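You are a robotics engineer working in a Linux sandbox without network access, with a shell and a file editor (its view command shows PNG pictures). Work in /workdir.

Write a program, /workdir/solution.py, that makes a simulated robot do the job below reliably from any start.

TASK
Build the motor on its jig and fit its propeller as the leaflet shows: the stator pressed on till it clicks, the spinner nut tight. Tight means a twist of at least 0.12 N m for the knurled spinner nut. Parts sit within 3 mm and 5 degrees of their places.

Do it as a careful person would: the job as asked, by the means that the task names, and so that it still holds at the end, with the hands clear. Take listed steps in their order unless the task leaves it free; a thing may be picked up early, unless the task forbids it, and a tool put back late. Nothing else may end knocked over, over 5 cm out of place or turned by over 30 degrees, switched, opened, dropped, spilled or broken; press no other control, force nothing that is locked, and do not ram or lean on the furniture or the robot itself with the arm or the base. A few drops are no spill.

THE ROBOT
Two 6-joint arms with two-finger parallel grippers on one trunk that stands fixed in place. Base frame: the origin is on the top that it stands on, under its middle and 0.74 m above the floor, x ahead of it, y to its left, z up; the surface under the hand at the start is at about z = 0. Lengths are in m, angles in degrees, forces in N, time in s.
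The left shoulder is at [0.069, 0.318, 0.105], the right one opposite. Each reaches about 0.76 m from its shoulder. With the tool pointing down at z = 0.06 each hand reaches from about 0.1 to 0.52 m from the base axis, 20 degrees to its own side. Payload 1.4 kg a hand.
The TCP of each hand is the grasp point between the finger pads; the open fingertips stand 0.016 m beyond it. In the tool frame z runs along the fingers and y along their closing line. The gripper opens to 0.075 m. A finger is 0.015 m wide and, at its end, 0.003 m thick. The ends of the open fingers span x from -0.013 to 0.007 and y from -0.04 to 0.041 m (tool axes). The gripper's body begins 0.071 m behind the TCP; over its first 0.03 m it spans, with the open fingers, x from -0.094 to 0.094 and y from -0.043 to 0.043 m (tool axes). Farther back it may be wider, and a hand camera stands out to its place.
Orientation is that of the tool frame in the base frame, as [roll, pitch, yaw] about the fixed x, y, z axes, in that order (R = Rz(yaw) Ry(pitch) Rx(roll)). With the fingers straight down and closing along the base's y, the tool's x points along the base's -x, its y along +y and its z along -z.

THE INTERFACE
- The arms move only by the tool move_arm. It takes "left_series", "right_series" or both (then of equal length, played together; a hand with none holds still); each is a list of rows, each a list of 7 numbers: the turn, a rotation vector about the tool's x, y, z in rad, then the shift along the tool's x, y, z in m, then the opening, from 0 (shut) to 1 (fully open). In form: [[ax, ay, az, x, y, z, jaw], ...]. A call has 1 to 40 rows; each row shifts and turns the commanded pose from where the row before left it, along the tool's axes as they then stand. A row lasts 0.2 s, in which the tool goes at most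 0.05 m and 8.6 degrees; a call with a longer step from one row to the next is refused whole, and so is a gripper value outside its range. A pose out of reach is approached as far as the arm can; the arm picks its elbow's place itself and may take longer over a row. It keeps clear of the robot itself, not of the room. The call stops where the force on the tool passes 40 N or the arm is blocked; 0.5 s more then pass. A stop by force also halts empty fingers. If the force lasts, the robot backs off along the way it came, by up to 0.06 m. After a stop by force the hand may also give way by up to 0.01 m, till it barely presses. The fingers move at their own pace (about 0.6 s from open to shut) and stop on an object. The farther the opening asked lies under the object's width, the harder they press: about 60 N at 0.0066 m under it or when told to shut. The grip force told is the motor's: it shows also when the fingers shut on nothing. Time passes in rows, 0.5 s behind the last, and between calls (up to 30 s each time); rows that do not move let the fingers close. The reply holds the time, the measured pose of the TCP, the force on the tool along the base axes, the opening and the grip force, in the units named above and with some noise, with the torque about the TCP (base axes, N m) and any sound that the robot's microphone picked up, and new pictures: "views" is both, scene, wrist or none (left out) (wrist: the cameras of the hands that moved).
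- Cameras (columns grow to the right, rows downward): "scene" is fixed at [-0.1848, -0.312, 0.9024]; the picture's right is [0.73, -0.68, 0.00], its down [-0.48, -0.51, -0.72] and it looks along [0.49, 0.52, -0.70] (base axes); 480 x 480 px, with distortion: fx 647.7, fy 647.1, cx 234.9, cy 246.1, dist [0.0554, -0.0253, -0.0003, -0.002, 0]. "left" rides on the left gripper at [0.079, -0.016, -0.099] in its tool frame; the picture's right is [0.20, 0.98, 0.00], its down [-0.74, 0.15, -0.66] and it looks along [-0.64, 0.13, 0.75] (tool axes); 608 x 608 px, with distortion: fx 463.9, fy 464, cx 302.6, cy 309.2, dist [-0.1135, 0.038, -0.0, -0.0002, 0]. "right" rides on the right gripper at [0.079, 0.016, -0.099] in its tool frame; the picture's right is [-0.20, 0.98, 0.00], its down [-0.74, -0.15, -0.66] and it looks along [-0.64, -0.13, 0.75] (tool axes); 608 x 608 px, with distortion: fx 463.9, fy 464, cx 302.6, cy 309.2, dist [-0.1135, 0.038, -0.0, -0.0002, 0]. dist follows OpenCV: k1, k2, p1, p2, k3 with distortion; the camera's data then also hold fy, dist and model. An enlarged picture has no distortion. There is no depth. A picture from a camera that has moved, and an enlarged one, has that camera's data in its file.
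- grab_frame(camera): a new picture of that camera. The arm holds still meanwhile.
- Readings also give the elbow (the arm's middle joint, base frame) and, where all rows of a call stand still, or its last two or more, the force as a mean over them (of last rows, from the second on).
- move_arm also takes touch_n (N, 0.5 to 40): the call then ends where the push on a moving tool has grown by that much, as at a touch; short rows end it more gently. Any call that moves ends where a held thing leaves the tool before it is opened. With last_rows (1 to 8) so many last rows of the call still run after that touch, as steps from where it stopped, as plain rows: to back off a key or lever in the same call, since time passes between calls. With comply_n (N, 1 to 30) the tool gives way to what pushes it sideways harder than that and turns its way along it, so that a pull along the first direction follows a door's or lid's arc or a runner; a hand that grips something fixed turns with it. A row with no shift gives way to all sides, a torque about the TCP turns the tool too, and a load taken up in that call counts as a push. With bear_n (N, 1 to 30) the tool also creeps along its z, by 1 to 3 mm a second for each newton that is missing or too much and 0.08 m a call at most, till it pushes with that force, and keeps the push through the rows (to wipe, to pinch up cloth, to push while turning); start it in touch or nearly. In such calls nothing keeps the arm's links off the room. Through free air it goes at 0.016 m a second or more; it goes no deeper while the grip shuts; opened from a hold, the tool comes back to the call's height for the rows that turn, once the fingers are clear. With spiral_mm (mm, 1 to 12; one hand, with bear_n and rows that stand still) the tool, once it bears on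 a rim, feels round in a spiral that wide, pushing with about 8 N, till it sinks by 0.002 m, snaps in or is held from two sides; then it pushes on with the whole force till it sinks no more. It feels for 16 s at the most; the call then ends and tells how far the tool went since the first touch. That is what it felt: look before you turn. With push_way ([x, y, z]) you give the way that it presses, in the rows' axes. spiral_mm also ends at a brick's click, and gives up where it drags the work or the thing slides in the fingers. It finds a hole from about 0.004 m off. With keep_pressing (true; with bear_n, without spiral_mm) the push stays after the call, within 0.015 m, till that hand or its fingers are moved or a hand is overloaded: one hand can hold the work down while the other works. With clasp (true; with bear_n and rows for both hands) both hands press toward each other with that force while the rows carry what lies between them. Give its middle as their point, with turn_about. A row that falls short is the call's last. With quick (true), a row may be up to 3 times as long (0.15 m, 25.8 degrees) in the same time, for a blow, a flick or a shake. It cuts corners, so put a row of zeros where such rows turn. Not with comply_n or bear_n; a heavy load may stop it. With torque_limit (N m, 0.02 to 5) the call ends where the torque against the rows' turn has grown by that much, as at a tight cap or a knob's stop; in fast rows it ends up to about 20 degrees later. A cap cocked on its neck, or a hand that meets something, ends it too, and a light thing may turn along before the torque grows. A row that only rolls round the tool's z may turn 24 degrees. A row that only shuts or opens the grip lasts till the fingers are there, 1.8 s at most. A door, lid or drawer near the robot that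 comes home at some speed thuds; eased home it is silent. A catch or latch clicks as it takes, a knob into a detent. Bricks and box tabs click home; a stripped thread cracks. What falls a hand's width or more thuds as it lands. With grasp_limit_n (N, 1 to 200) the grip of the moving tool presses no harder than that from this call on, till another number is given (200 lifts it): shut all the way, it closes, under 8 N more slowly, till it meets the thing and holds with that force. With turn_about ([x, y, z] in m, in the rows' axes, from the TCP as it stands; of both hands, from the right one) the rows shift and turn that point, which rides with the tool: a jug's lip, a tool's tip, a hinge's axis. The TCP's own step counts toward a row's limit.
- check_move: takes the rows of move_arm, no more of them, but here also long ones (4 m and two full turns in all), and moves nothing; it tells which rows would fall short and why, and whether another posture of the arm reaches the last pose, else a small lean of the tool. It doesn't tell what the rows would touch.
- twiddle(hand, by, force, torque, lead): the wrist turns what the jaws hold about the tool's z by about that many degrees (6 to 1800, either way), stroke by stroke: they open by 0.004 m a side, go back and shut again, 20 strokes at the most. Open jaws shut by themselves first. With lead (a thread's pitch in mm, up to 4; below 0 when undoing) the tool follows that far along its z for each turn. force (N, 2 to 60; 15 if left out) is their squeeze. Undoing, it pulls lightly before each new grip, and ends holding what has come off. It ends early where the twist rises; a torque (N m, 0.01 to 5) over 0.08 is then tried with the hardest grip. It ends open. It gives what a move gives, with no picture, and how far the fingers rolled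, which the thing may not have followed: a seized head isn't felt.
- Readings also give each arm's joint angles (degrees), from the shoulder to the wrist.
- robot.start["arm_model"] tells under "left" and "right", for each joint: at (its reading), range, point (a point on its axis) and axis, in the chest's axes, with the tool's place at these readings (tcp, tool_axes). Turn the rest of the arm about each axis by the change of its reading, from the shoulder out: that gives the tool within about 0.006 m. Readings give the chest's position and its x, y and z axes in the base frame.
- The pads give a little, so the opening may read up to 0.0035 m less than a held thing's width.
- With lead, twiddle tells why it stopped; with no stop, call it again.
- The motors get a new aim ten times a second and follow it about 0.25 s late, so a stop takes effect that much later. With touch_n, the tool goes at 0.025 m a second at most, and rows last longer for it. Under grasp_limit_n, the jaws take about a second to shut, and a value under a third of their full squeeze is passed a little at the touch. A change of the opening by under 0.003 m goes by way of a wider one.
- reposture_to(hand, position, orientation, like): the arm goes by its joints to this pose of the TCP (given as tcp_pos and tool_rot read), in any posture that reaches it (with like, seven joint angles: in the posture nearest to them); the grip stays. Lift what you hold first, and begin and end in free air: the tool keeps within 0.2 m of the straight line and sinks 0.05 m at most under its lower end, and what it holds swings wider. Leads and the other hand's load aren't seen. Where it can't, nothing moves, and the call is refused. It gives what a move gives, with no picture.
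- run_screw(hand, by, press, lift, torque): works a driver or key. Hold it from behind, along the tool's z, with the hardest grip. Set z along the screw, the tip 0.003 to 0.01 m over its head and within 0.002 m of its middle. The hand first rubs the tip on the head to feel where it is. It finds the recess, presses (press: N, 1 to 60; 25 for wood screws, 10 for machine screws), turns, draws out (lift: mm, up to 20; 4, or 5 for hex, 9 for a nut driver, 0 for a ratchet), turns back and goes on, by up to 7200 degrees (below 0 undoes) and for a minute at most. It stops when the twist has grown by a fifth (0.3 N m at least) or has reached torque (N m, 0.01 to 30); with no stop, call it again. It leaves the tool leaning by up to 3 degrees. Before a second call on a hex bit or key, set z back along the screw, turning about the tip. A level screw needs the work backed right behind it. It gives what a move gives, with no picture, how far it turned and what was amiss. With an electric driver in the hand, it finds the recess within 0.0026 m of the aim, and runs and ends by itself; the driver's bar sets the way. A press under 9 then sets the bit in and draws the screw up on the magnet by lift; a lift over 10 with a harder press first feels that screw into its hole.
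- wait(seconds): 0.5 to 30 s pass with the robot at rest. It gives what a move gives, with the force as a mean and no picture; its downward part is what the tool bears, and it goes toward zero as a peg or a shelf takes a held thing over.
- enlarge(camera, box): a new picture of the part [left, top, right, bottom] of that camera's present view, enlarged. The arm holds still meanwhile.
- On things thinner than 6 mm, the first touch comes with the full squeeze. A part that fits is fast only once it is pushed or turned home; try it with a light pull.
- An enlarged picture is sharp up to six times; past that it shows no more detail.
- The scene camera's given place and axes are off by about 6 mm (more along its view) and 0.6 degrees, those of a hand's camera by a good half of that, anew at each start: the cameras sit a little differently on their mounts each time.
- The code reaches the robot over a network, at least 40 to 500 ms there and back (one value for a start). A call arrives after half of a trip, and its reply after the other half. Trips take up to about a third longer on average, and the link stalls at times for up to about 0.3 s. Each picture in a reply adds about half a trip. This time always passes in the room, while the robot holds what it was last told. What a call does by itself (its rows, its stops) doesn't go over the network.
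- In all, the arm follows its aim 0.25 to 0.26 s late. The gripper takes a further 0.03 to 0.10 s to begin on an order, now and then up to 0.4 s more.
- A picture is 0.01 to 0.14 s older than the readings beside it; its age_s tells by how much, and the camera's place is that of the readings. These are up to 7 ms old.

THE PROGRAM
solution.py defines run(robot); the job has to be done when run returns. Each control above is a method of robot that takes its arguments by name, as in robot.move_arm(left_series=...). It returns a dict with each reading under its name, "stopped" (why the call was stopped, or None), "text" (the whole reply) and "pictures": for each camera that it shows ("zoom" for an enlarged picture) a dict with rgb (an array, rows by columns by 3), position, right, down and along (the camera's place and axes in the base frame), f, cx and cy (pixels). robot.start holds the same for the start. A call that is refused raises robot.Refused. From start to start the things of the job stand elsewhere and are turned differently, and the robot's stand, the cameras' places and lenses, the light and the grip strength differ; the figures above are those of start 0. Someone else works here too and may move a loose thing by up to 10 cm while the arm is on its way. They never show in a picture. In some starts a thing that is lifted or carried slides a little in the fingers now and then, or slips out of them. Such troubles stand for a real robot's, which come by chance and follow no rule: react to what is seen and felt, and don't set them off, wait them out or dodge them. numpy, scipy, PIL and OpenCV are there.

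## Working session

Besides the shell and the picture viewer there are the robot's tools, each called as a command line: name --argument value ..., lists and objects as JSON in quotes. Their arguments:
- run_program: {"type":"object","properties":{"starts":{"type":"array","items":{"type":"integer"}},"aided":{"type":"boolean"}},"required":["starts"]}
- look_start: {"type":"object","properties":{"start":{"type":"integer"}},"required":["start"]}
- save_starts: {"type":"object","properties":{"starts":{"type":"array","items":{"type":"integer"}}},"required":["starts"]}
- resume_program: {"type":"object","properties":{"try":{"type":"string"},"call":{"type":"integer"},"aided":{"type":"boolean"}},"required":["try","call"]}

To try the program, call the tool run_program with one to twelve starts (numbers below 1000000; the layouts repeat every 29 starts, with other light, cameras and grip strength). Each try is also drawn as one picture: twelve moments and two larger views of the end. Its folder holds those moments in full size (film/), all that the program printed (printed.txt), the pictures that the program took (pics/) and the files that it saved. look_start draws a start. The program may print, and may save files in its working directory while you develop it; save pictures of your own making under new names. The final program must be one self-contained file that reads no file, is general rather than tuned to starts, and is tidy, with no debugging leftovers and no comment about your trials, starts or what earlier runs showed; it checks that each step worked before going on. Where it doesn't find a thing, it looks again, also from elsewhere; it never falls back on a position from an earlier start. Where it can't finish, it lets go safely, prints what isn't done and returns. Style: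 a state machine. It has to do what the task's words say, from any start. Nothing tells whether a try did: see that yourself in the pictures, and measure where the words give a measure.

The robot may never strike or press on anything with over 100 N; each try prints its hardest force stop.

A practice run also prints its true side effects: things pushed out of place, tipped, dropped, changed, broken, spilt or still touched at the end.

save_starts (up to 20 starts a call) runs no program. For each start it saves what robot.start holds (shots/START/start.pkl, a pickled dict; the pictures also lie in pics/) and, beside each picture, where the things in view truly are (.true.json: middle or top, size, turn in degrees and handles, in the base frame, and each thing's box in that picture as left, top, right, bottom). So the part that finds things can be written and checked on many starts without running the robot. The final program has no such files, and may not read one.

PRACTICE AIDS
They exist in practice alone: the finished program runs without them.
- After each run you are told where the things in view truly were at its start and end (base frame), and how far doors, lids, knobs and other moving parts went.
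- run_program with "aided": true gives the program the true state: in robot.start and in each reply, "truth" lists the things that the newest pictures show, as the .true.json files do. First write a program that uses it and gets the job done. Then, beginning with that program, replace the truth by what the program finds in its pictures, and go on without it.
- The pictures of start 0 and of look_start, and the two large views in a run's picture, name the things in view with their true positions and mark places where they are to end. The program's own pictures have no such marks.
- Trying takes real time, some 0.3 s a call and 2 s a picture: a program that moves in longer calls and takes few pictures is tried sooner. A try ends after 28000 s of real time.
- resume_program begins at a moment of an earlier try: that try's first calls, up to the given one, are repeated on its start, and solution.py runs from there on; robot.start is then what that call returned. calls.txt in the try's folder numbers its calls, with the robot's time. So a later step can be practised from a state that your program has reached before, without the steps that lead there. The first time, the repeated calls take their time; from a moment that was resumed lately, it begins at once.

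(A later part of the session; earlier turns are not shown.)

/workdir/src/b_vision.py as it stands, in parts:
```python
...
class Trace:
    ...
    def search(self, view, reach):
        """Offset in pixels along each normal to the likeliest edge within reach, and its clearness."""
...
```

View /workdir/v/m1.png

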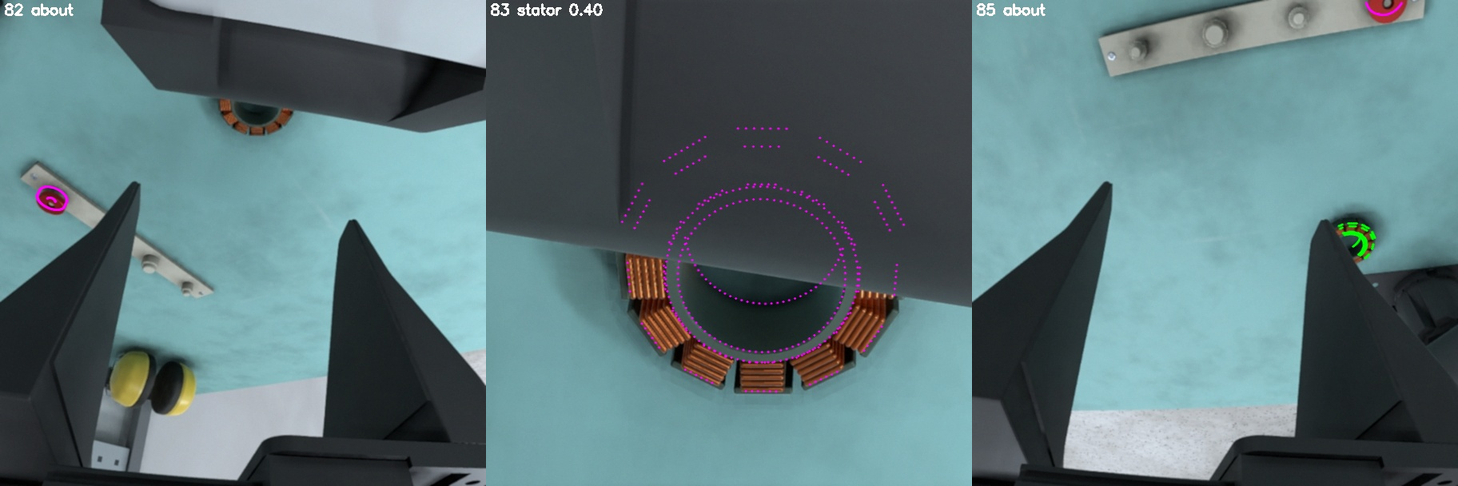

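```bash
cd /workdir; cat > t33.py <<'E'
import re,sys,glob,numpy as np
np.set_printoptions(precision=1,suppress=True)
vec=lambda s:np.array([float(x) for x in s.split()])
for f in sorted(sum((glob.glob(f'runs/{n}_start*/out.txt') for n in sys.argv[1:]),[])):
    print(f); closed=None; state=None; rels=[]; checks=[]; name=None; t0=0
    def flush():
        if rels:
            h=[vec(re.search(r'hold \[(.*?)\]',r).group(1)) for r in rels]; a=[vec(re.search(r'hold \[.*?\] \[(.*?)\]',r).group(1)) for r in rels]
            last=vec(re.search(r'REL .*?\[(.*?)\]',rels[-1]).group(1))
            print(f'   {name:12s} looks {len(rels):2d} slide {h[0]-closed} tilt {a[0]} end slide {h[-1]-closed} tilt {a[-1]} last {last}', 'check',checks)
    for l in open(f):
        if ' == ' in l:
            s=l.split()[2]
            if state=='CHECK' or (state=='FIT' and s!='CHECK'): flush(); rels=[]; checks=[]
            state=s
            if s=='FIT': name=' '.join(l.split()[3:])
        elif 'closed' in l and state=='GRASP': closed=vec(re.search(r'\[(.*?)\]',l).group(1))*(1,0,1)
        elif ' REL ' in l and state=='FIT': rels.append(l)
        elif state=='CHECK' and name and re.search(r'#\d+ '+name,l): checks.append((float(re.search(r'\[(.*?)\]',l).group(1).split()[2]),float(re.search(r'sup (\S+)',l).group(1))))
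        elif '!!' in l: print('  ',l.strip()[:110])
E
python3 t33.py 022 023 024 | cut -c1-250
```

```text
runs/022_start0/out.txt
   175.5 !! TROUBLE FIT the motor foot is not to be seen where it should be
   motor foot   looks  3 slide [0.3 0.3 0. ] tilt [-0.9 -0.8] end slide [0.3 0.2 0. ] tilt [-0.9 -0.7] last [-0.2 -0.  37.4] check []
   motor foot   looks  4 slide [ 0.4  0.3 -0.1] tilt [-0.1 -0.7] end slide [ 0.5  0.2 -0.2] tilt [-0.1 -0.6] last [ 0.1 -0.2 35.2] check [(35.3, 0.76), (35.4, 0.76), (42.2, 0.35)]
   bearing      looks  1 slide [-0.1  0.  -0.2] tilt [-2.7 -0.6] end slide [-0.1  0.  -0.2] tilt [-2.7 -0.6] last [-1.4  1.1 76.6] check []
   bearing      looks  3 slide [ 0.4 -0.2 -0.3] tilt [0.9 0.5] end slide [ 0.2 -0.1  0. ] tilt [1.1 0.7] last [ 0.1  0.3 60.5] check [(43.3, 0.85), (44.2, 0.73), (52.2, 0.25), (56.6, 0.3), (61.8, 0.32), (65.4, 0.33)]
   brass spacer looks  1 slide [-0.3  0.  -0.2] tilt [ 0.9 -0.2] end slide [-0.3  0.  -0.2] tilt [ 0.9 -0.2] last [-0.7  1.2 77.5] check []
   brass spacer looks  3 slide [ 0.1  0.2 -0.1] tilt [ 0.8 -1.6] end slide [ 0.2  0.1 -0.3] tilt [ 0. -1.] last [ 0.8 -0.1 60.9] check [(48.1, 0.86), (48.4, 0.87), (59.5, 0.78), (58.8, 0.61), (65.8, 0.42)]
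   bearing      looks  3 slide [ 0.2  0.1 -0.2] tilt [ 0.5 -2.3] end slide [0.  0.1 0.1] tilt [ 0.6 -2.1] last [ 0.2  0.2 60.9] check [(57.0, 0.87), (57.2, 0.87), (63.1, 0.53)]
   stator       looks  5 slide [-0.1  0.1  0.1] tilt [0. 0.] end slide [-0.1  0.   0.1] tilt [0.  0.1] last [ 0.3 -0.  45.7] check [(45.5, 0.78), (45.5, 0.8), (53.3, 0.47), (58.2, 0.42), (62.0, 0.38)]
   rotor bell   looks  4 slide [0.  0.4 0.1] tilt [ 0.2 -1. ] end slide [0.  0.4 0.1] tilt [ 0.2 -1. ] last [ 0.  -0.6 37. ] check [(36.3, 0.85), (36.4, 0.85), (43.8, 0.31), (48.3, 0.31), (51.1, 0.25), (57.1, 0.17), (62.3, 0.14), (63.9, 0.14)]
   propeller    looks  1 slide [ 0.9  0.3 -0.4] tilt [-1.7  0. ] end slide [ 0.9  0.3 -0.4] tilt [-1.7  0. ] last [ -0.    0.2 106.5] check []
   595.2 !! TROUBLE GRASP the propeller is not to be seen where it should be
   663.2 !! TROUBLE CHECK the propeller does not sit in its place
   propeller    looks  5 slide [-0.6  0.4  0.6] tilt [ 1.  -1.1] end slide [-0.7  0.6  0.9] tilt [ 0.4 -1.5] last [ 1.3  0.6 69.8] check [(71.8, 0.61), (75.7, 0.65), (80.9, 0.36), (82.4, 0.31), (86.9, 0.27), (90.8, 0.23)]
   propeller    looks  4 slide [ 1.9  0.3 -2.4] tilt [1.1 0.3] end slide [ 2.5  0.1 -3. ] tilt [0.4 0.6] last [ 0.5 -0.2 70.5] check [(73.0, 0.61), (72.5, 0.63), (78.7, 0.32), (82.8, 0.28), (87.0, 0.28), (91.4, 0.23)]
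   red washer   looks  4 slide [ 0.5 -0.1 -0.7] tilt [0.1 0.5] end slide [ 0.4 -0.1 -0.6] tilt [0.5 0. ] last [-0.3 -0.3 82.3] check [(81.9, 0.95), (82.0, 0.95), (86.6, 0.57), (91.5, 0.2)]
   805.9 !! TROUBLE FIT the spinner nut is no longer between the fingers
   spinner nut  looks  6 slide [ 0.6 -0.1 -0.2] tilt [2.  0.1] end slide [ 0.5 -0.3  0.5] tilt [2.3 0.9] last [-0.1 -0.5 92.7] check []
runs/023_start1/out.txt
   38.4 !! TROUBLE GAUGE the jig is not to be seen where it should be
   47.2 !! TROUBLE GAUGE the jig is not to be seen where it should be
   56.4 !! TROUBLE GAUGE the jig is not to be seen where it should be
   65.5 !! TROUBLE GAUGE the jig is not to be seen where it should be
   74.8 !! TROUBLE GAUGE the jig is not to be seen where it should be
   84.1 !! TROUBLE GAUGE the jig is not to be seen where it should be
   93.2 !! TROUBLE GAUGE the jig is not to be seen where it should be
runs/023_start13/out.txt
   motor foot   looks  6 slide [2.5 0.1 0.3] tilt [-0.  -0.2] end slide [2.6 0.1 0.2] tilt [-0.1 -0.2] last [-0.1 -0.2 35.2] check [(34.8, 0.78), (34.9, 0.78), (41.5, 0.35)]
   223.8 !! TROUBLE GRASP the fingers did not close on the bearing
   256.9 !! TROUBLE GRASP the fingers did not close on the bearing
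   bearing      looks  3 slide [-0.3 -0.2 -0.3] tilt [-2.6  1. ] end slide [-0.5 -0.2  0. ] tilt [-2.5  1.2] last [-0.  -0.  59.2] check [(43.6, 0.84), (47.3, 0.77), (53.6, 0.22), (57.4, 0.36), (62.8, 0.42)]
   brass spacer looks  3 slide [0.4 0.1 0.4] tilt [-0.1 -0.2] end slide [0.1 0.1 0.8] tilt [0.2 0.2] last [ 0.4 -0.8 60.3] check [(47.5, 0.87), (47.8, 0.89), (59.1, 0.77), (65.3, 0.41)]
   bearing      looks  3 slide [-0.3  0.  -0.7] tilt [ 7.9 -0.6] end slide [-0.6  0.  -0.4] tilt [ 8.9 -1. ] last [-0.3 -0.2 60.5] check [(57.9, 0.96), (62.6, 0.5)]
   stator       looks  9 slide [-0.5  0.2  0.4] tilt [4.1 0.2] end slide [-0.2  0.1  0. ] tilt [ 5.  -0.2] last [-0.  -0.4 45.4] check [(45.6, 0.83), (48.6, 0.53), (55.4, 0.39), (60.5, 0.4)]
   rotor bell   looks  4 slide [ 0.8 -0.6  0. ] tilt [0.4 1.5] end slide [ 0.7 -0.6  0.1] tilt [0.5 1.5] last [ 0.4 -0.5 38. ] check [(36.3, 0.85), (36.3, 0.84), (47.1, 0.36), (49.5, 0.3), (56.7, 0.18), (62.2, 0.16)]
   propeller    looks 13 slide [ 5.3  0.  -5.4] tilt [ 3.9 -0.8] end slide [ 2.9  0.1 -4.1] tilt [11.1  0.1] last [-0.  -1.7 72.5] check [(69.0, 0.74), (77.9, 0.62), (82.4, 0.29), (88.3, 0.34), (90.9, 0.23)]
   red washer   looks  5 slide [ 0.   0.1 -0.5] tilt [ 0.8 -1.5] end slide [ 0.   0.1 -0.6] tilt [ 0.9 -1.7] last [-0.1 -0.  82.3] check [(82.8, 0.93), (83.0, 0.54), (90.4, 0.46)]
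   spinner nut  looks  4 slide [0.1 0.  0.1] tilt [1.6 0.2] end slide [ 0.2 -0.1 -0.4] tilt [ 2.2 -0.1] last [ 0.4  0.1 92. ] check [(91.8, 0.86), (92.1, 0.87)]
runs/023_start14/out.txt
   motor foot   looks 11 slide [-0.1 -0.2  0.4] tilt [14.9  0.6] end slide [-0.1 -0.1  0.3] tilt [15.1  0.5] last [ 0.2 -0.1 35.5] check [(36.3, 0.82), (37.8, 0.52), (42.7, 0.38)]
   319.4 !! TROUBLE RELAY the bearing cannot be taken so that it can be fitted
   362.0 !! TROUBLE RELAY the bearing cannot be taken so that it can be fitted
   400.6 !! TROUBLE RELAY the bearing cannot be taken so that it can be fitted
   451.7 !! TROUBLE RELAY the bearing cannot be taken so that it can be fitted
   bearing      looks  4 slide [ 0.6  0.1 -0.5] tilt [0.6 0.3] end slide [ 0.6  0.1 -0.5] tilt [0.5 0.2] last [-0.1 -0.2 60. ] check [(43.8, 0.91), (45.0, 0.94), (53.9, 0.19), (59.4, 0.35), (62.6, 0.4)]
   677.5 !! TROUBLE RELAY the brass spacer cannot be taken so that it can be fitted
   717.0 !! TROUBLE RELAY the brass spacer cannot be taken so that it can be fitted
   752.9 !! TROUBLE RELAY the brass spacer cannot be taken so that it can be fitted
   785.4 !! TROUBLE RELAY the brass spacer cannot be taken so that it can be fitted
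   brass spacer looks  3 slide [ 0.3 -0.1 -0.2] tilt [0.9 0.2] end slide [ 0.6 -0.  -0.6] tilt [-0.1  0. ] last [-0.2  0.  58.3] check [(47.6, 0.97), (55.8, 0.72), (58.9, 0.72), (65.1, 0.47)]
   928.4 !! TROUBLE GRASP the bearing is not to be seen where it should be
   1077.1 !! TROUBLE RELAY the bearing cannot be taken so that it can be fitted
   1117.5 !! TROUBLE RELAY the bearing cannot be taken so that it can be fitted
   1150.8 !! TROUBLE RELAY the bearing cannot be taken so that it can be fitted
   1187.4 !! TROUBLE RELAY the bearing cannot be taken so that it can be fitted
   bearing      looks  3 slide [ 0.5  0.  -0.6] tilt [0.4 0.8] end slide [ 0.5  0.1 -0.6] tilt [0.4 0.3] last [-0.4 -0.3 61. ] check [(57.0, 0.96), (60.5, 0.5)]
   stator       looks  5 slide [ 0.1 -0.1  0.1] tilt [-11.8   0.5] end slide [ 0.1 -0.1  0.1] tilt [-11.7   0.5] last [ 0.4  0.3 45.6] check [(45.2, 0.83), (49.8, 0.45), (56.1, 0.44), (61.4, 0.39)]
   rotor bell   looks  4 slide [ 0.  -0.1 -0.1] tilt [0.6 0.1] end slide [ 0.1 -0.1 -0.2] tilt [0.5 0.1] last [ 0.7  0.1 37.7] check [(36.2, 0.85), (36.3, 0.85), (46.6, 0.33), (50.4, 0.27), (55.3, 0.25), (61.4, 0.18)]
   propeller    looks 15 slide [ 2.6 -0.3 -3.3] tilt [-5.6 -0.1] end slide [ 2.9  0.3 -4.5] tilt [-2.6 -1.4] last [ 0.4  0.5 73.1] check [(70.3, 0.68), (76.2, 0.58), (80.0, 0.27), (86.7, 0.3), (91.7, 0.26)]
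   1619.2 !! TROUBLE RELAY the red washer cannot be taken so that it can be fitted
   1657.9 !! TROUBLE RELAY the red washer cannot be taken so that it can be fitted
   1695.6 !! TROUBLE RELAY the red washer cannot be taken so that it can be fitted
   1730.4 !! TROUBLE RELAY the red washer cannot be taken so that it can be fitted
   red washer   looks  4 slide [0.2 0.1 0. ] tilt [-2.5 -0.1] end slide [0.1 0.  0. ] tilt [-2.4 -0. ] last [ 0.  -0.6 82.3] check [(82.6, 0.94), (83.4, 0.56), (91.3, 0.41)]
   spinner nut  looks  4 slide [ 0.4 -0.2  1.1] tilt [0.8 0.7] end slide [ 0.5 -0.2  0.7] tilt [1.7 0.7] last [ 0.  -0.  91.4] check [(88.4, 0.7), (92.3, 0.88)]
runs/023_start4/out.txt
   103.3 !! TROUBLE GRASP the motor foot is not to be seen where it should be
   motor foot   looks  4 slide [-1.6 -0.   0.6] tilt [-13.5   0.1] end slide [-1.5 -0.   0.5] tilt [-13.5   0.1] last [ 0.2  0.2 35.6] check [(34.6, 0.8), (34.7, 0.79), (44.3, 0.28)]
   316.5 !! TROUBLE RELAY the bearing cannot be taken so that it can be fitted
   350.8 !! TROUBLE RELAY the bearing cannot be taken so that it can be fitted
   388.1 !! TROUBLE RELAY the bearing cannot be taken so that it can be fitted
   422.0 !! TROUBLE RELAY the bearing cannot be taken so that it can be fitted
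   bearing      looks  3 slide [ 0.5  0.  -0.3] tilt [0.4 0.3] end slide [ 0.3 -0.   0. ] tilt [0.7 0.4] last [ 0.4 -0.3 60.3] check [(43.1, 0.79), (47.3, 0.76), (54.3, 0.2), (59.2, 0.27), (63.4, 0.38)]
   660.4 !! TROUBLE RELAY the brass spacer cannot be taken so that it can be fitted
   695.1 !! TROUBLE RELAY the brass spacer cannot be taken so that it can be fitted
   734.8 !! TROUBLE RELAY the brass spacer cannot be taken so that it can be fitted
   768.2 !! TROUBLE RELAY the brass spacer cannot be taken so that it can be fitted
   brass spacer looks  3 slide [ 0.2 -0.1  0. ] tilt [ 0.5 -0.1] end slide [ 0.  -0.2  0.5] tilt [-0.4 -0.1] last [ 0.7  0.8 59.8] check [(47.6, 0.87), (57.0, 0.62), (59.9, 0.61), (64.2, 0.39)]
   1020.8 !! TROUBLE RELAY the bearing cannot be taken so that it can be fitted
   1053.4 !! TROUBLE RELAY the bearing cannot be taken so that it can be fitted
   1088.6 !! TROUBLE RELAY the bearing cannot be taken so that it can be fitted
   1122.6 !! TROUBLE RELAY the bearing cannot be taken so that it can be fitted
   1154.7 !! TROUBLE RELAY the bearing cannot be taken so that it can be fitted
   bearing      looks  4 slide [ 0.4 -0.  -0.4] tilt [0.  0.5] end slide [ 0.1 -0.1  0. ] tilt [0.3 0.3] last [-0.3 -0.3 59.8] check [(57.9, 0.95), (59.2, 0.89)]
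   stator       looks  5 slide [ 0.8 -0.1  0.8] tilt [ 0.4 -0.3] end slide [ 0.8 -0.1  0.8] tilt [ 0.8 -0.3] last [ 0.4  0.2 45.5] check [(45.9, 0.79), (51.5, 0.45), (56.4, 0.37), (60.3, 0.33)]
   rotor bell   looks  4 slide [-0.3 -0.   0.3] tilt [-8.8 -0.2] end slide [-0.1 -0.1  0.1] tilt [-9.  -0.1] last [ 0.5  0.9 38.1] check [(35.7, 0.83), (35.7, 0.83), (46.3, 0.33), (49.3, 0.31), (55.9, 0.23), (61.8, 0.17)]
   propeller    looks  5 slide [ 2.  -0.5 -2.7] tilt [-1.6  0.3] end slide [ 0.3 -0.6 -0.8] tilt [-2.  -0.5] last [ 2.3  2.1 68.7] check [(71.2, 0.62), (76.0, 0.48), (82.1, 0.28), (85.8, 0.26), (91.3, 0.25)]
   1538.9 !! TROUBLE RELAY the red washer cannot be taken so that it can be fitted
   1577.4 !! TROUBLE RELAY the red washer cannot be taken so that it can be fitted
   1612.1 !! TROUBLE RELAY the red washer cannot be taken so that it can be fitted
   1647.5 !! TROUBLE RELAY the red washer cannot be taken so that it can be fitted
   1688.5 !! TROUBLE RELAY the red washer cannot be taken so that it can be fitted
   red washer   looks  7 slide [ 0.  -0.  -0.4] tilt [-2.1 -0.3] end slide [ 0.1  0.  -0.6] tilt [-2.3 -0.4] last [ 0.1 -0.6 82.6] check [(82.6, 0.92), (81.9, 0.55), (89.6, 0.45)]
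   spinner nut  looks  4 slide [-0.6 -0.2  1. ] tilt [0.6 0.3] end slide [-0.2 -0.  -0.2] tilt [1.9 0.3] last [ 0.   0.4 92. ] check [(88.8, 0.71), (92.3, 0.85)]
   2261.2 !! TROUBLE TIGHTEN the nut does not come tight
   2274.2 !! TROUBLE BRACE the jig with the foot is not to be seen where it should be
   2283.7 !! TROUBLE BRACE there is no room to turn the nut
   2290.2 !! TROUBLE BRACE there is no room to turn the nut
   2296.4 !! TROUBLE BRACE there is no room to turn the nut
   2302.7 !! TROUBLE BRACE there is no room to turn the nut
   2309.2 !! TROUBLE BRACE there is no room to turn the nut
runs/023_start5/out.txt
   motor foot   looks  7 slide [0. 0. 0.] tilt [-2.8  0.1] end slide [ 0.1 -0.1 -0.1] tilt [-3.   0.2] last [ 0.2  0.1 35.2] check [(35.4, 0.75), (40.7, 0.37), (44.6, 0.3)]
   bearing      looks  4 slide [-0.2  0.  -0.3] tilt [-0.5 -0.5] end slide [-0.3  0.  -0.1] tilt [-0.3 -0.3] last [ 0.1  0.  60.3] check [(43.8, 0.82), (47.2, 0.77), (53.9, 0.19), (59.3, 0.37), (62.1, 0.39)]
   brass spacer looks  3 slide [-0.1  0.1 -0.1] tilt [ 0.1 -0.5] end slide [ 0.2  0.  -0.5] tilt [-0.9 -0.2] last [ 0.   0.5 59.3] check [(47.7, 0.85), (55.6, 0.56), (59.7, 0.66), (63.7, 0.41)]
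   bearing      looks  4 slide [ 0.1 -0.1 -0.4] tilt [ 0.4 -0. ] end slide [ 0.7 -0.2 -1.1] tilt [-0.1 -0.1] last [ 0.6  0.6 61.9] check [(58.0, 0.95), (58.3, 0.93)]
   stator       looks  5 slide [ 0.   0.1 -0.1] tilt [0.9 0.1] end slide [ 0.1  0.1 -0.3] tilt [0.8 0. ] last [-0.1 -0.3 45.6] check [(45.3, 0.82), (50.0, 0.47), (55.5, 0.39), (60.4, 0.35)]
   rotor bell   looks  4 slide [-0.3  0.1  0.1] tilt [-2.8  0.1] end slide [-0.2  0.1  0.1] tilt [-2.9  0.1] last [ 0.6 -0.4 36.6] check [(36.7, 0.83), (36.8, 0.83), (47.4, 0.32), (51.5, 0.26), (56.0, 0.15), (62.0, 0.14)]
   915.0 !! TROUBLE RELAY the propeller cannot be taken so that it can be fitted
   964.1 !! TROUBLE RELAY the propeller cannot be taken so that it can be fitted
   1021.8 !! TROUBLE RELAY the propeller cannot be taken so that it can be fitted
   1075.2 !! TROUBLE RELAY the propeller cannot be taken so that it can be fitted
   propeller    looks  4 slide [ 1.7  0.4 -2.6] tilt [-4.7 -0.2] end slide [-0.1  0.8 -0.2] tilt [-5.4 -0.3] last [-1.2 -3.  68.1] check [(71.0, 0.67), (75.0, 0.62), (81.7, 0.31), (86.1, 0.29), (91.2, 0.22)]
   red washer   looks  4 slide [-0.3  0.1 -0.4] tilt [-6. -1.] end slide [-0.3  0.1 -0.4] tilt [-5.8 -0.9] last [ 0.3  0.  82.3] check [(82.3, 0.94), (82.4, 0.94), (90.5, 0.45)]
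   1419.6 !! TROUBLE RELAY the spinner nut cannot be taken so that it can be fitted
   1464.2 !! TROUBLE RELAY the spinner nut cannot be taken so that it can be fitted
   1508.9 !! TROUBLE RELAY the spinner nut cannot be taken so that it can be fitted
   spinner nut  looks  4 slide [-0.7  0.1 -0.1] tilt [-3.7 -0. ] end slide [-0.4  0.  -0.6] tilt [-3.6 -0.2] last [ 0.2 -0.2 92.2] check [(91.9, 0.9), (92.1, 0.9)]
runs/023_start8/out.txt
   motor foot   looks  5 slide [-0.1  0.1  0.1] tilt [-5.  -0.1] end slide [0.1 0.1 0. ] tilt [-5.4 -0. ] last [ 0.1 -0.2 35.3] check [(35.7, 0.78), (35.7, 0.78), (42.5, 0.36)]
   311.9 !! TROUBLE RELAY the bearing cannot be taken so that it can be fitted
   352.7 !! TROUBLE RELAY the bearing cannot be taken so that it can be fitted
   389.9 !! TROUBLE RELAY the bearing cannot be taken so that it can be fitted
   437.5 !! TROUBLE RELAY the bearing cannot be taken so that it can be fitted
   bearing      looks  3 slide [ 0.4  0.1 -0.4] tilt [-0.2  0.4] end slide [ 0.2  0.1 -0.2] tilt [0.  0.2] last [-0.1 -0.1 59.9] check [(43.9, 0.87), (46.7, 0.68), (53.7, 0.24), (59.2, 0.33), (63.3, 0.44)]
   653.7 !! TROUBLE RELAY the brass spacer cannot be taken so that it can be fitted
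   689.3 !! TROUBLE RELAY the brass spacer cannot be taken so that it can be fitted
   725.8 !! TROUBLE RELAY the brass spacer cannot be taken so that it can be fitted
   brass spacer looks  3 slide [0.2 0.  0. ] tilt [ 0.6 -0.1] end slide [0.2 0.  0. ] tilt [-0.1 -0.2] last [ 0.3  0.3 61.4] check [(47.3, 0.87), (58.3, 0.71), (59.3, 0.62), (64.2, 0.42)]
   939.6 !! TROUBLE RELAY the bearing cannot be taken so that it can be fitted
   973.6 !! TROUBLE RELAY the bearing cannot be taken so that it can be fitted
   1009.0 !! TROUBLE RELAY the bearing cannot be taken so that it can be fitted
   1047.5 !! TROUBLE RELAY the bearing cannot be taken so that it can be fitted
   bearing      looks  3 slide [ 0.4  0.1 -0.8] tilt [0.1 0.5] end slide [ 0.3  0.1 -0.6] tilt [0.  0.5] last [ 0.  -0.2 60.4] check [(57.3, 0.95), (57.5, 0.94)]
   stator       looks  8 slide [-0.4  0.   0.1] tilt [0.  0.1] end slide [-0.4  0.   0.2] tilt [0.2 0.1] last [ 0.4  0.  45.6] check [(45.2, 0.84), (47.6, 0.56), (56.5, 0.43), (60.9, 0.35)]
   rotor bell   looks  4 slide [-0.3  0.1  0.2] tilt [-11.4  -0.3] end slide [-0.2  0.   0. ] tilt [-11.5  -0.2] last [ 1.2 -0.  36.4] check [(36.6, 0.84), (36.7, 0.84), (47.2, 0.33), (51.7, 0.25), (55.7, 0.21), (62.8, 0.15)]
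   1299.0 !! TROUBLE FIT the propeller does not slip on
   propeller    looks 14 slide [ 2.  -0.4 -2.9] tilt [-1.5  0.6] end slide [ 2.  -0.3 -2.9] tilt [-1.4  0.3] last [ 0.2  0.2 89.5] check []
   propeller    looks  4 slide [ 2.1 -0.3 -2.8] tilt [-2.  -0.1] end slide [ 2.6  0.  -3.4] tilt [-2.2 -0.9] last [ 0.6  0.4 70.6] check [(69.3, 0.67), (76.7, 0.62), (78.5, 0.31), (85.7, 0.28), (90.6, 0.23)]
   1385.8 !! TROUBLE GRASP the fingers did not close on the red washer
   red washer   looks  4 slide [-0.7  0.1 -0.6] tilt [-4.9 -0.3] end slide [-0.8  0.  -0.4] tilt [-4.7 -0.3] last [-0.4  0.2 82.3] check [(81.9, 0.93), (85.6, 0.55), (90.5, 0.43)]
   spinner nut  looks  4 slide [-0.4 -0.4  0.7] tilt [0.6 1.8] end slide [ 0.1 -0.2 -0.5] tilt [1.8 1.7] last [-0.   0.3 91.8] check [(91.1, 0.87), (91.3, 0.88)]
   1928.4 !! TROUBLE TIGHTEN the nut does not come tight
   2064.2 !! TROUBLE ALIGN the right arm was stopped: stopped in row 1 (right hand): the held thing left the tool
runs/024_start1/out.txt
   562.2 !! TROUBLE GRASP the fingers did not close on the motor foot
   1006.0 !! TROUBLE GRASP the fingers did not close on the motor foot
   1192.1 !! TROUBLE GRASP the motor foot is not to be seen where it should be
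   1214.7 !! TROUBLE GRASP the motor foot is not to be seen where it should be
   1277.9 !! TROUBLE FIT the motor foot is not to be seen between the fingers
   1287.4 !! TROUBLE RELAY the motor foot is not to be seen between the fingers
   1296.5 !! TROUBLE RELAY the motor foot is not to be seen between the fingers
   1301.5 !! TROUBLE FINISH the motor foot is not to be seen between the fingers
runs/024_start15/out.txt
   motor foot   looks  4 slide [ 0.   0.3 -0.1] tilt [ 0.3 -0.8] end slide [ 0.1  0.2 -0.2] tilt [ 0.2 -0.6] last [-0.1 -0.3 35.2] check [(35.7, 0.78), (35.8, 0.78), (45.7, 0.35)]
   bearing      looks  3 slide [-0.2 -0.1 -0.1] tilt [0.9 0.3] end slide [-0.2 -0.1  0. ] tilt [0.9 0.3] last [ 0.1 -0.  59.9] check [(43.9, 0.79), (44.7, 0.8), (54.1, 0.2), (60.2, 0.33), (63.4, 0.42)]
   brass spacer looks  3 slide [ 0.1  0.  -0.3] tilt [0.9 0. ] end slide [ 0.5  0.  -0.6] tilt [-0.2 -0.1] last [-0.1  0.5 60.5] check [(48.3, 0.89), (48.8, 0.89), (60.4, 0.78), (65.8, 0.43)]
   bearing      looks  3 slide [-0.3 -0.1  0. ] tilt [1.2 0.4] end slide [-0.4 -0.2  0.1] tilt [1.2 0.4] last [ 0.1  0.1 59.6] check [(57.8, 0.95), (58.1, 0.95)]
   274.5 !! TROUBLE INSPECT there is no place to look from
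   278.5 !! TROUBLE INSPECT there is no place to look from
   282.1 !! TROUBLE INSPECT there is no place to look from
   285.9 !! TROUBLE INSPECT there is no place to look from
   289.3 !! TROUBLE INSPECT there is no place to look from
   292.8 !! TROUBLE INSPECT there is no place to look from
   296.3 !! TROUBLE INSPECT there is no place to look from
runs/024_start17/out.txt
   motor foot   looks  5 slide [0.3 0.  0. ] tilt [0.  0.1] end slide [0.4 0.  0. ] tilt [-0.1  0. ] last [ 0.3  0.5 35.1] check [(35.4, 0.77), (37.6, 0.48), (42.7, 0.4)]
   bearing      looks  3 slide [ 0.1  0.3 -0.3] tilt [ 0.9 -4.1] end slide [ 0.1  0.3 -0.3] tilt [ 0.8 -4. ] last [ 0.2  0.5 60.5] check [(44.6, 0.86), (49.4, 0.66), (54.1, 0.2), (59.5, 0.4), (62.7, 0.44)]
   brass spacer looks  4 slide [0.5 0.1 0. ] tilt [0.8 0. ] end slide [0.5 0.  0. ] tilt [0.1 0.3] last [-0.1 -0.4 61.2] check [(48.5, 0.89), (55.6, 0.59), (60.2, 0.63), (65.7, 0.43)]
   bearing      looks  4 slide [ 0.1 -0.3 -0.5] tilt [-0.7  1.6] end slide [ 0.1 -0.3 -0.5] tilt [-1.   1.7] last [ 0.5  0.6 60.4] check [(58.0, 0.95), (60.6, 0.78)]
   stator       looks  5 slide [0.6 0.1 0. ] tilt [ 0.5 -0.1] end slide [ 0.7  0.1 -0.1] tilt [ 0.4 -0.1] last [-0.2 -0.2 45.9] check [(45.5, 0.82), (49.9, 0.51), (55.7, 0.44), (60.2, 0.37)]
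   rotor bell   looks  4 slide [-0.6  0.2  0.1] tilt [-2.  -0.2] end slide [-0.6  0.2  0. ] tilt [-2.1 -0.2] last [ 0.2 -0.4 36.6] check [(37.0, 0.86), (37.0, 0.86), (47.4, 0.31), (51.5, 0.24), (57.0, 0.14), (62.0, 0.12)]
   propeller    looks  5 slide [ 0.   0.  -0.2] tilt [-1.7  0.1] end slide [-1.8  0.3  1.6] tilt [-1.1  0.5] last [-0.5 -1.2 70.4] check [(71.0, 0.81), (77.7, 0.57), (81.3, 0.33), (88.0, 0.3), (92.3, 0.24)]
   red washer   looks  4 slide [-0.1  0.1 -0.2] tilt [-2.4 -0.6] end slide [-0.2  0.1  0. ] tilt [-2.1 -0.7] last [ 0.2  0.1 82. ] check [(82.4, 0.9), (86.6, 0.55), (91.0, 0.38)]
   spinner nut  looks  4 slide [-0.1 -0.   0. ] tilt [ 2.1 -0.3] end slide [-0.1 -0.   0. ] tilt [ 2.3 -0.3] last [-0.2  0.2 92.3] check [(90.5, 0.73), (92.6, 0.91)]
   1046.5 !! TROUBLE TIGHTEN there is no room to turn the nut
   1095.0 !! TROUBLE BRACE the fingertips do not rest on the bell
   1230.9 !! TROUBLE TIGHTEN there is no room to turn the nut
   1277.2 !! TROUBLE BRACE the fingertips do not rest on the bell
   1401.3 !! TROUBLE TIGHTEN there is no room to turn the nut
runs/024_start4/out.txt
   motor foot   looks  4 slide [ 0.  -0.1 -0.3] tilt [0.5 0.1] end slide [ 0.1 -0.1 -0.3] tilt [0.5 0.1] last [ 0.1 -0.3 35.4] check [(34.8, 0.79), (34.9, 0.79), (44.0, 0.27)]
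   bearing      looks  3 slide [ 0.2  0.  -0.3] tilt [0.  0.3] end slide [-0.1  0.   0. ] tilt [0.4 0.1] last [ 0.1  0.  59.4] check [(43.7, 0.78), (48.7, 0.56), (54.4, 0.15), (58.5, 0.28), (63.5, 0.39)]
   brass spacer looks  3 slide [-0.2  0.   0. ] tilt [ 0.6 -0.6] end slide [-1.   0.   0.8] tilt [-9.5  7.1] last [ 0.5  0.1 58.9] check [(47.8, 0.8), (56.6, 0.55), (60.1, 0.61), (65.0, 0.44)]
   bearing      looks  3 slide [ 0.2 -0.  -0.3] tilt [0.3 0.3] end slide [ 0.1  0.  -0.2] tilt [0.5 0.3] last [ 0.   0.  61.2] check [(58.3, 0.93), (61.1, 0.56)]
   stator       looks  6 slide [ 0.2 -0.1 -0.1] tilt [0.  0.2] end slide [ 0.1 -0.2 -0.1] tilt [0.1 0.2] last [ 0.4  0.1 45.5] check [(46.0, 0.79), (50.9, 0.44), (55.9, 0.37), (60.8, 0.29)]
   rotor bell   looks  4 slide [-1.2 -0.   4.3] tilt [-7.8 -0.1] end slide [-1.1 -0.1  4.2] tilt [-8. -0.] last [ 0.4  0.9 36.6] check [(36.1, 0.82), (36.2, 0.82), (46.9, 0.33), (49.5, 0.31), (56.2, 0.23), (61.1, 0.17)]
   propeller    looks  4 slide [ 1.5 -0.1 -1.8] tilt [-1.8 -0.1] end slide [ 1.   0.5 -2.1] tilt [-1.3 -2.4] last [-0.7  0.8 72.3] check [(69.8, 0.81), (77.4, 0.51), (82.5, 0.27), (85.8, 0.32), (91.8, 0.23)]
   red washer   looks  6 slide [ 0.2  0.  -0.3] tilt [-2.3 -0.4] end slide [ 0.1  0.  -0.2] tilt [-1.9 -0.5] last [ 0.3 -0.1 82.6] check [(83.1, 0.93), (83.1, 0.93), (88.5, 0.52)]
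   spinner nut  looks  4 slide [-1.1 -0.4  1.1] tilt [1.2 1.1] end slide [-0.6 -0.2 -0.2] tilt [2.8 1.1] last [ 0.   0.3 92.1] check [(91.4, 0.74), (92.9, 0.84)]
   1095.3 !! TROUBLE TIGHTEN there is no room to turn the nut
```

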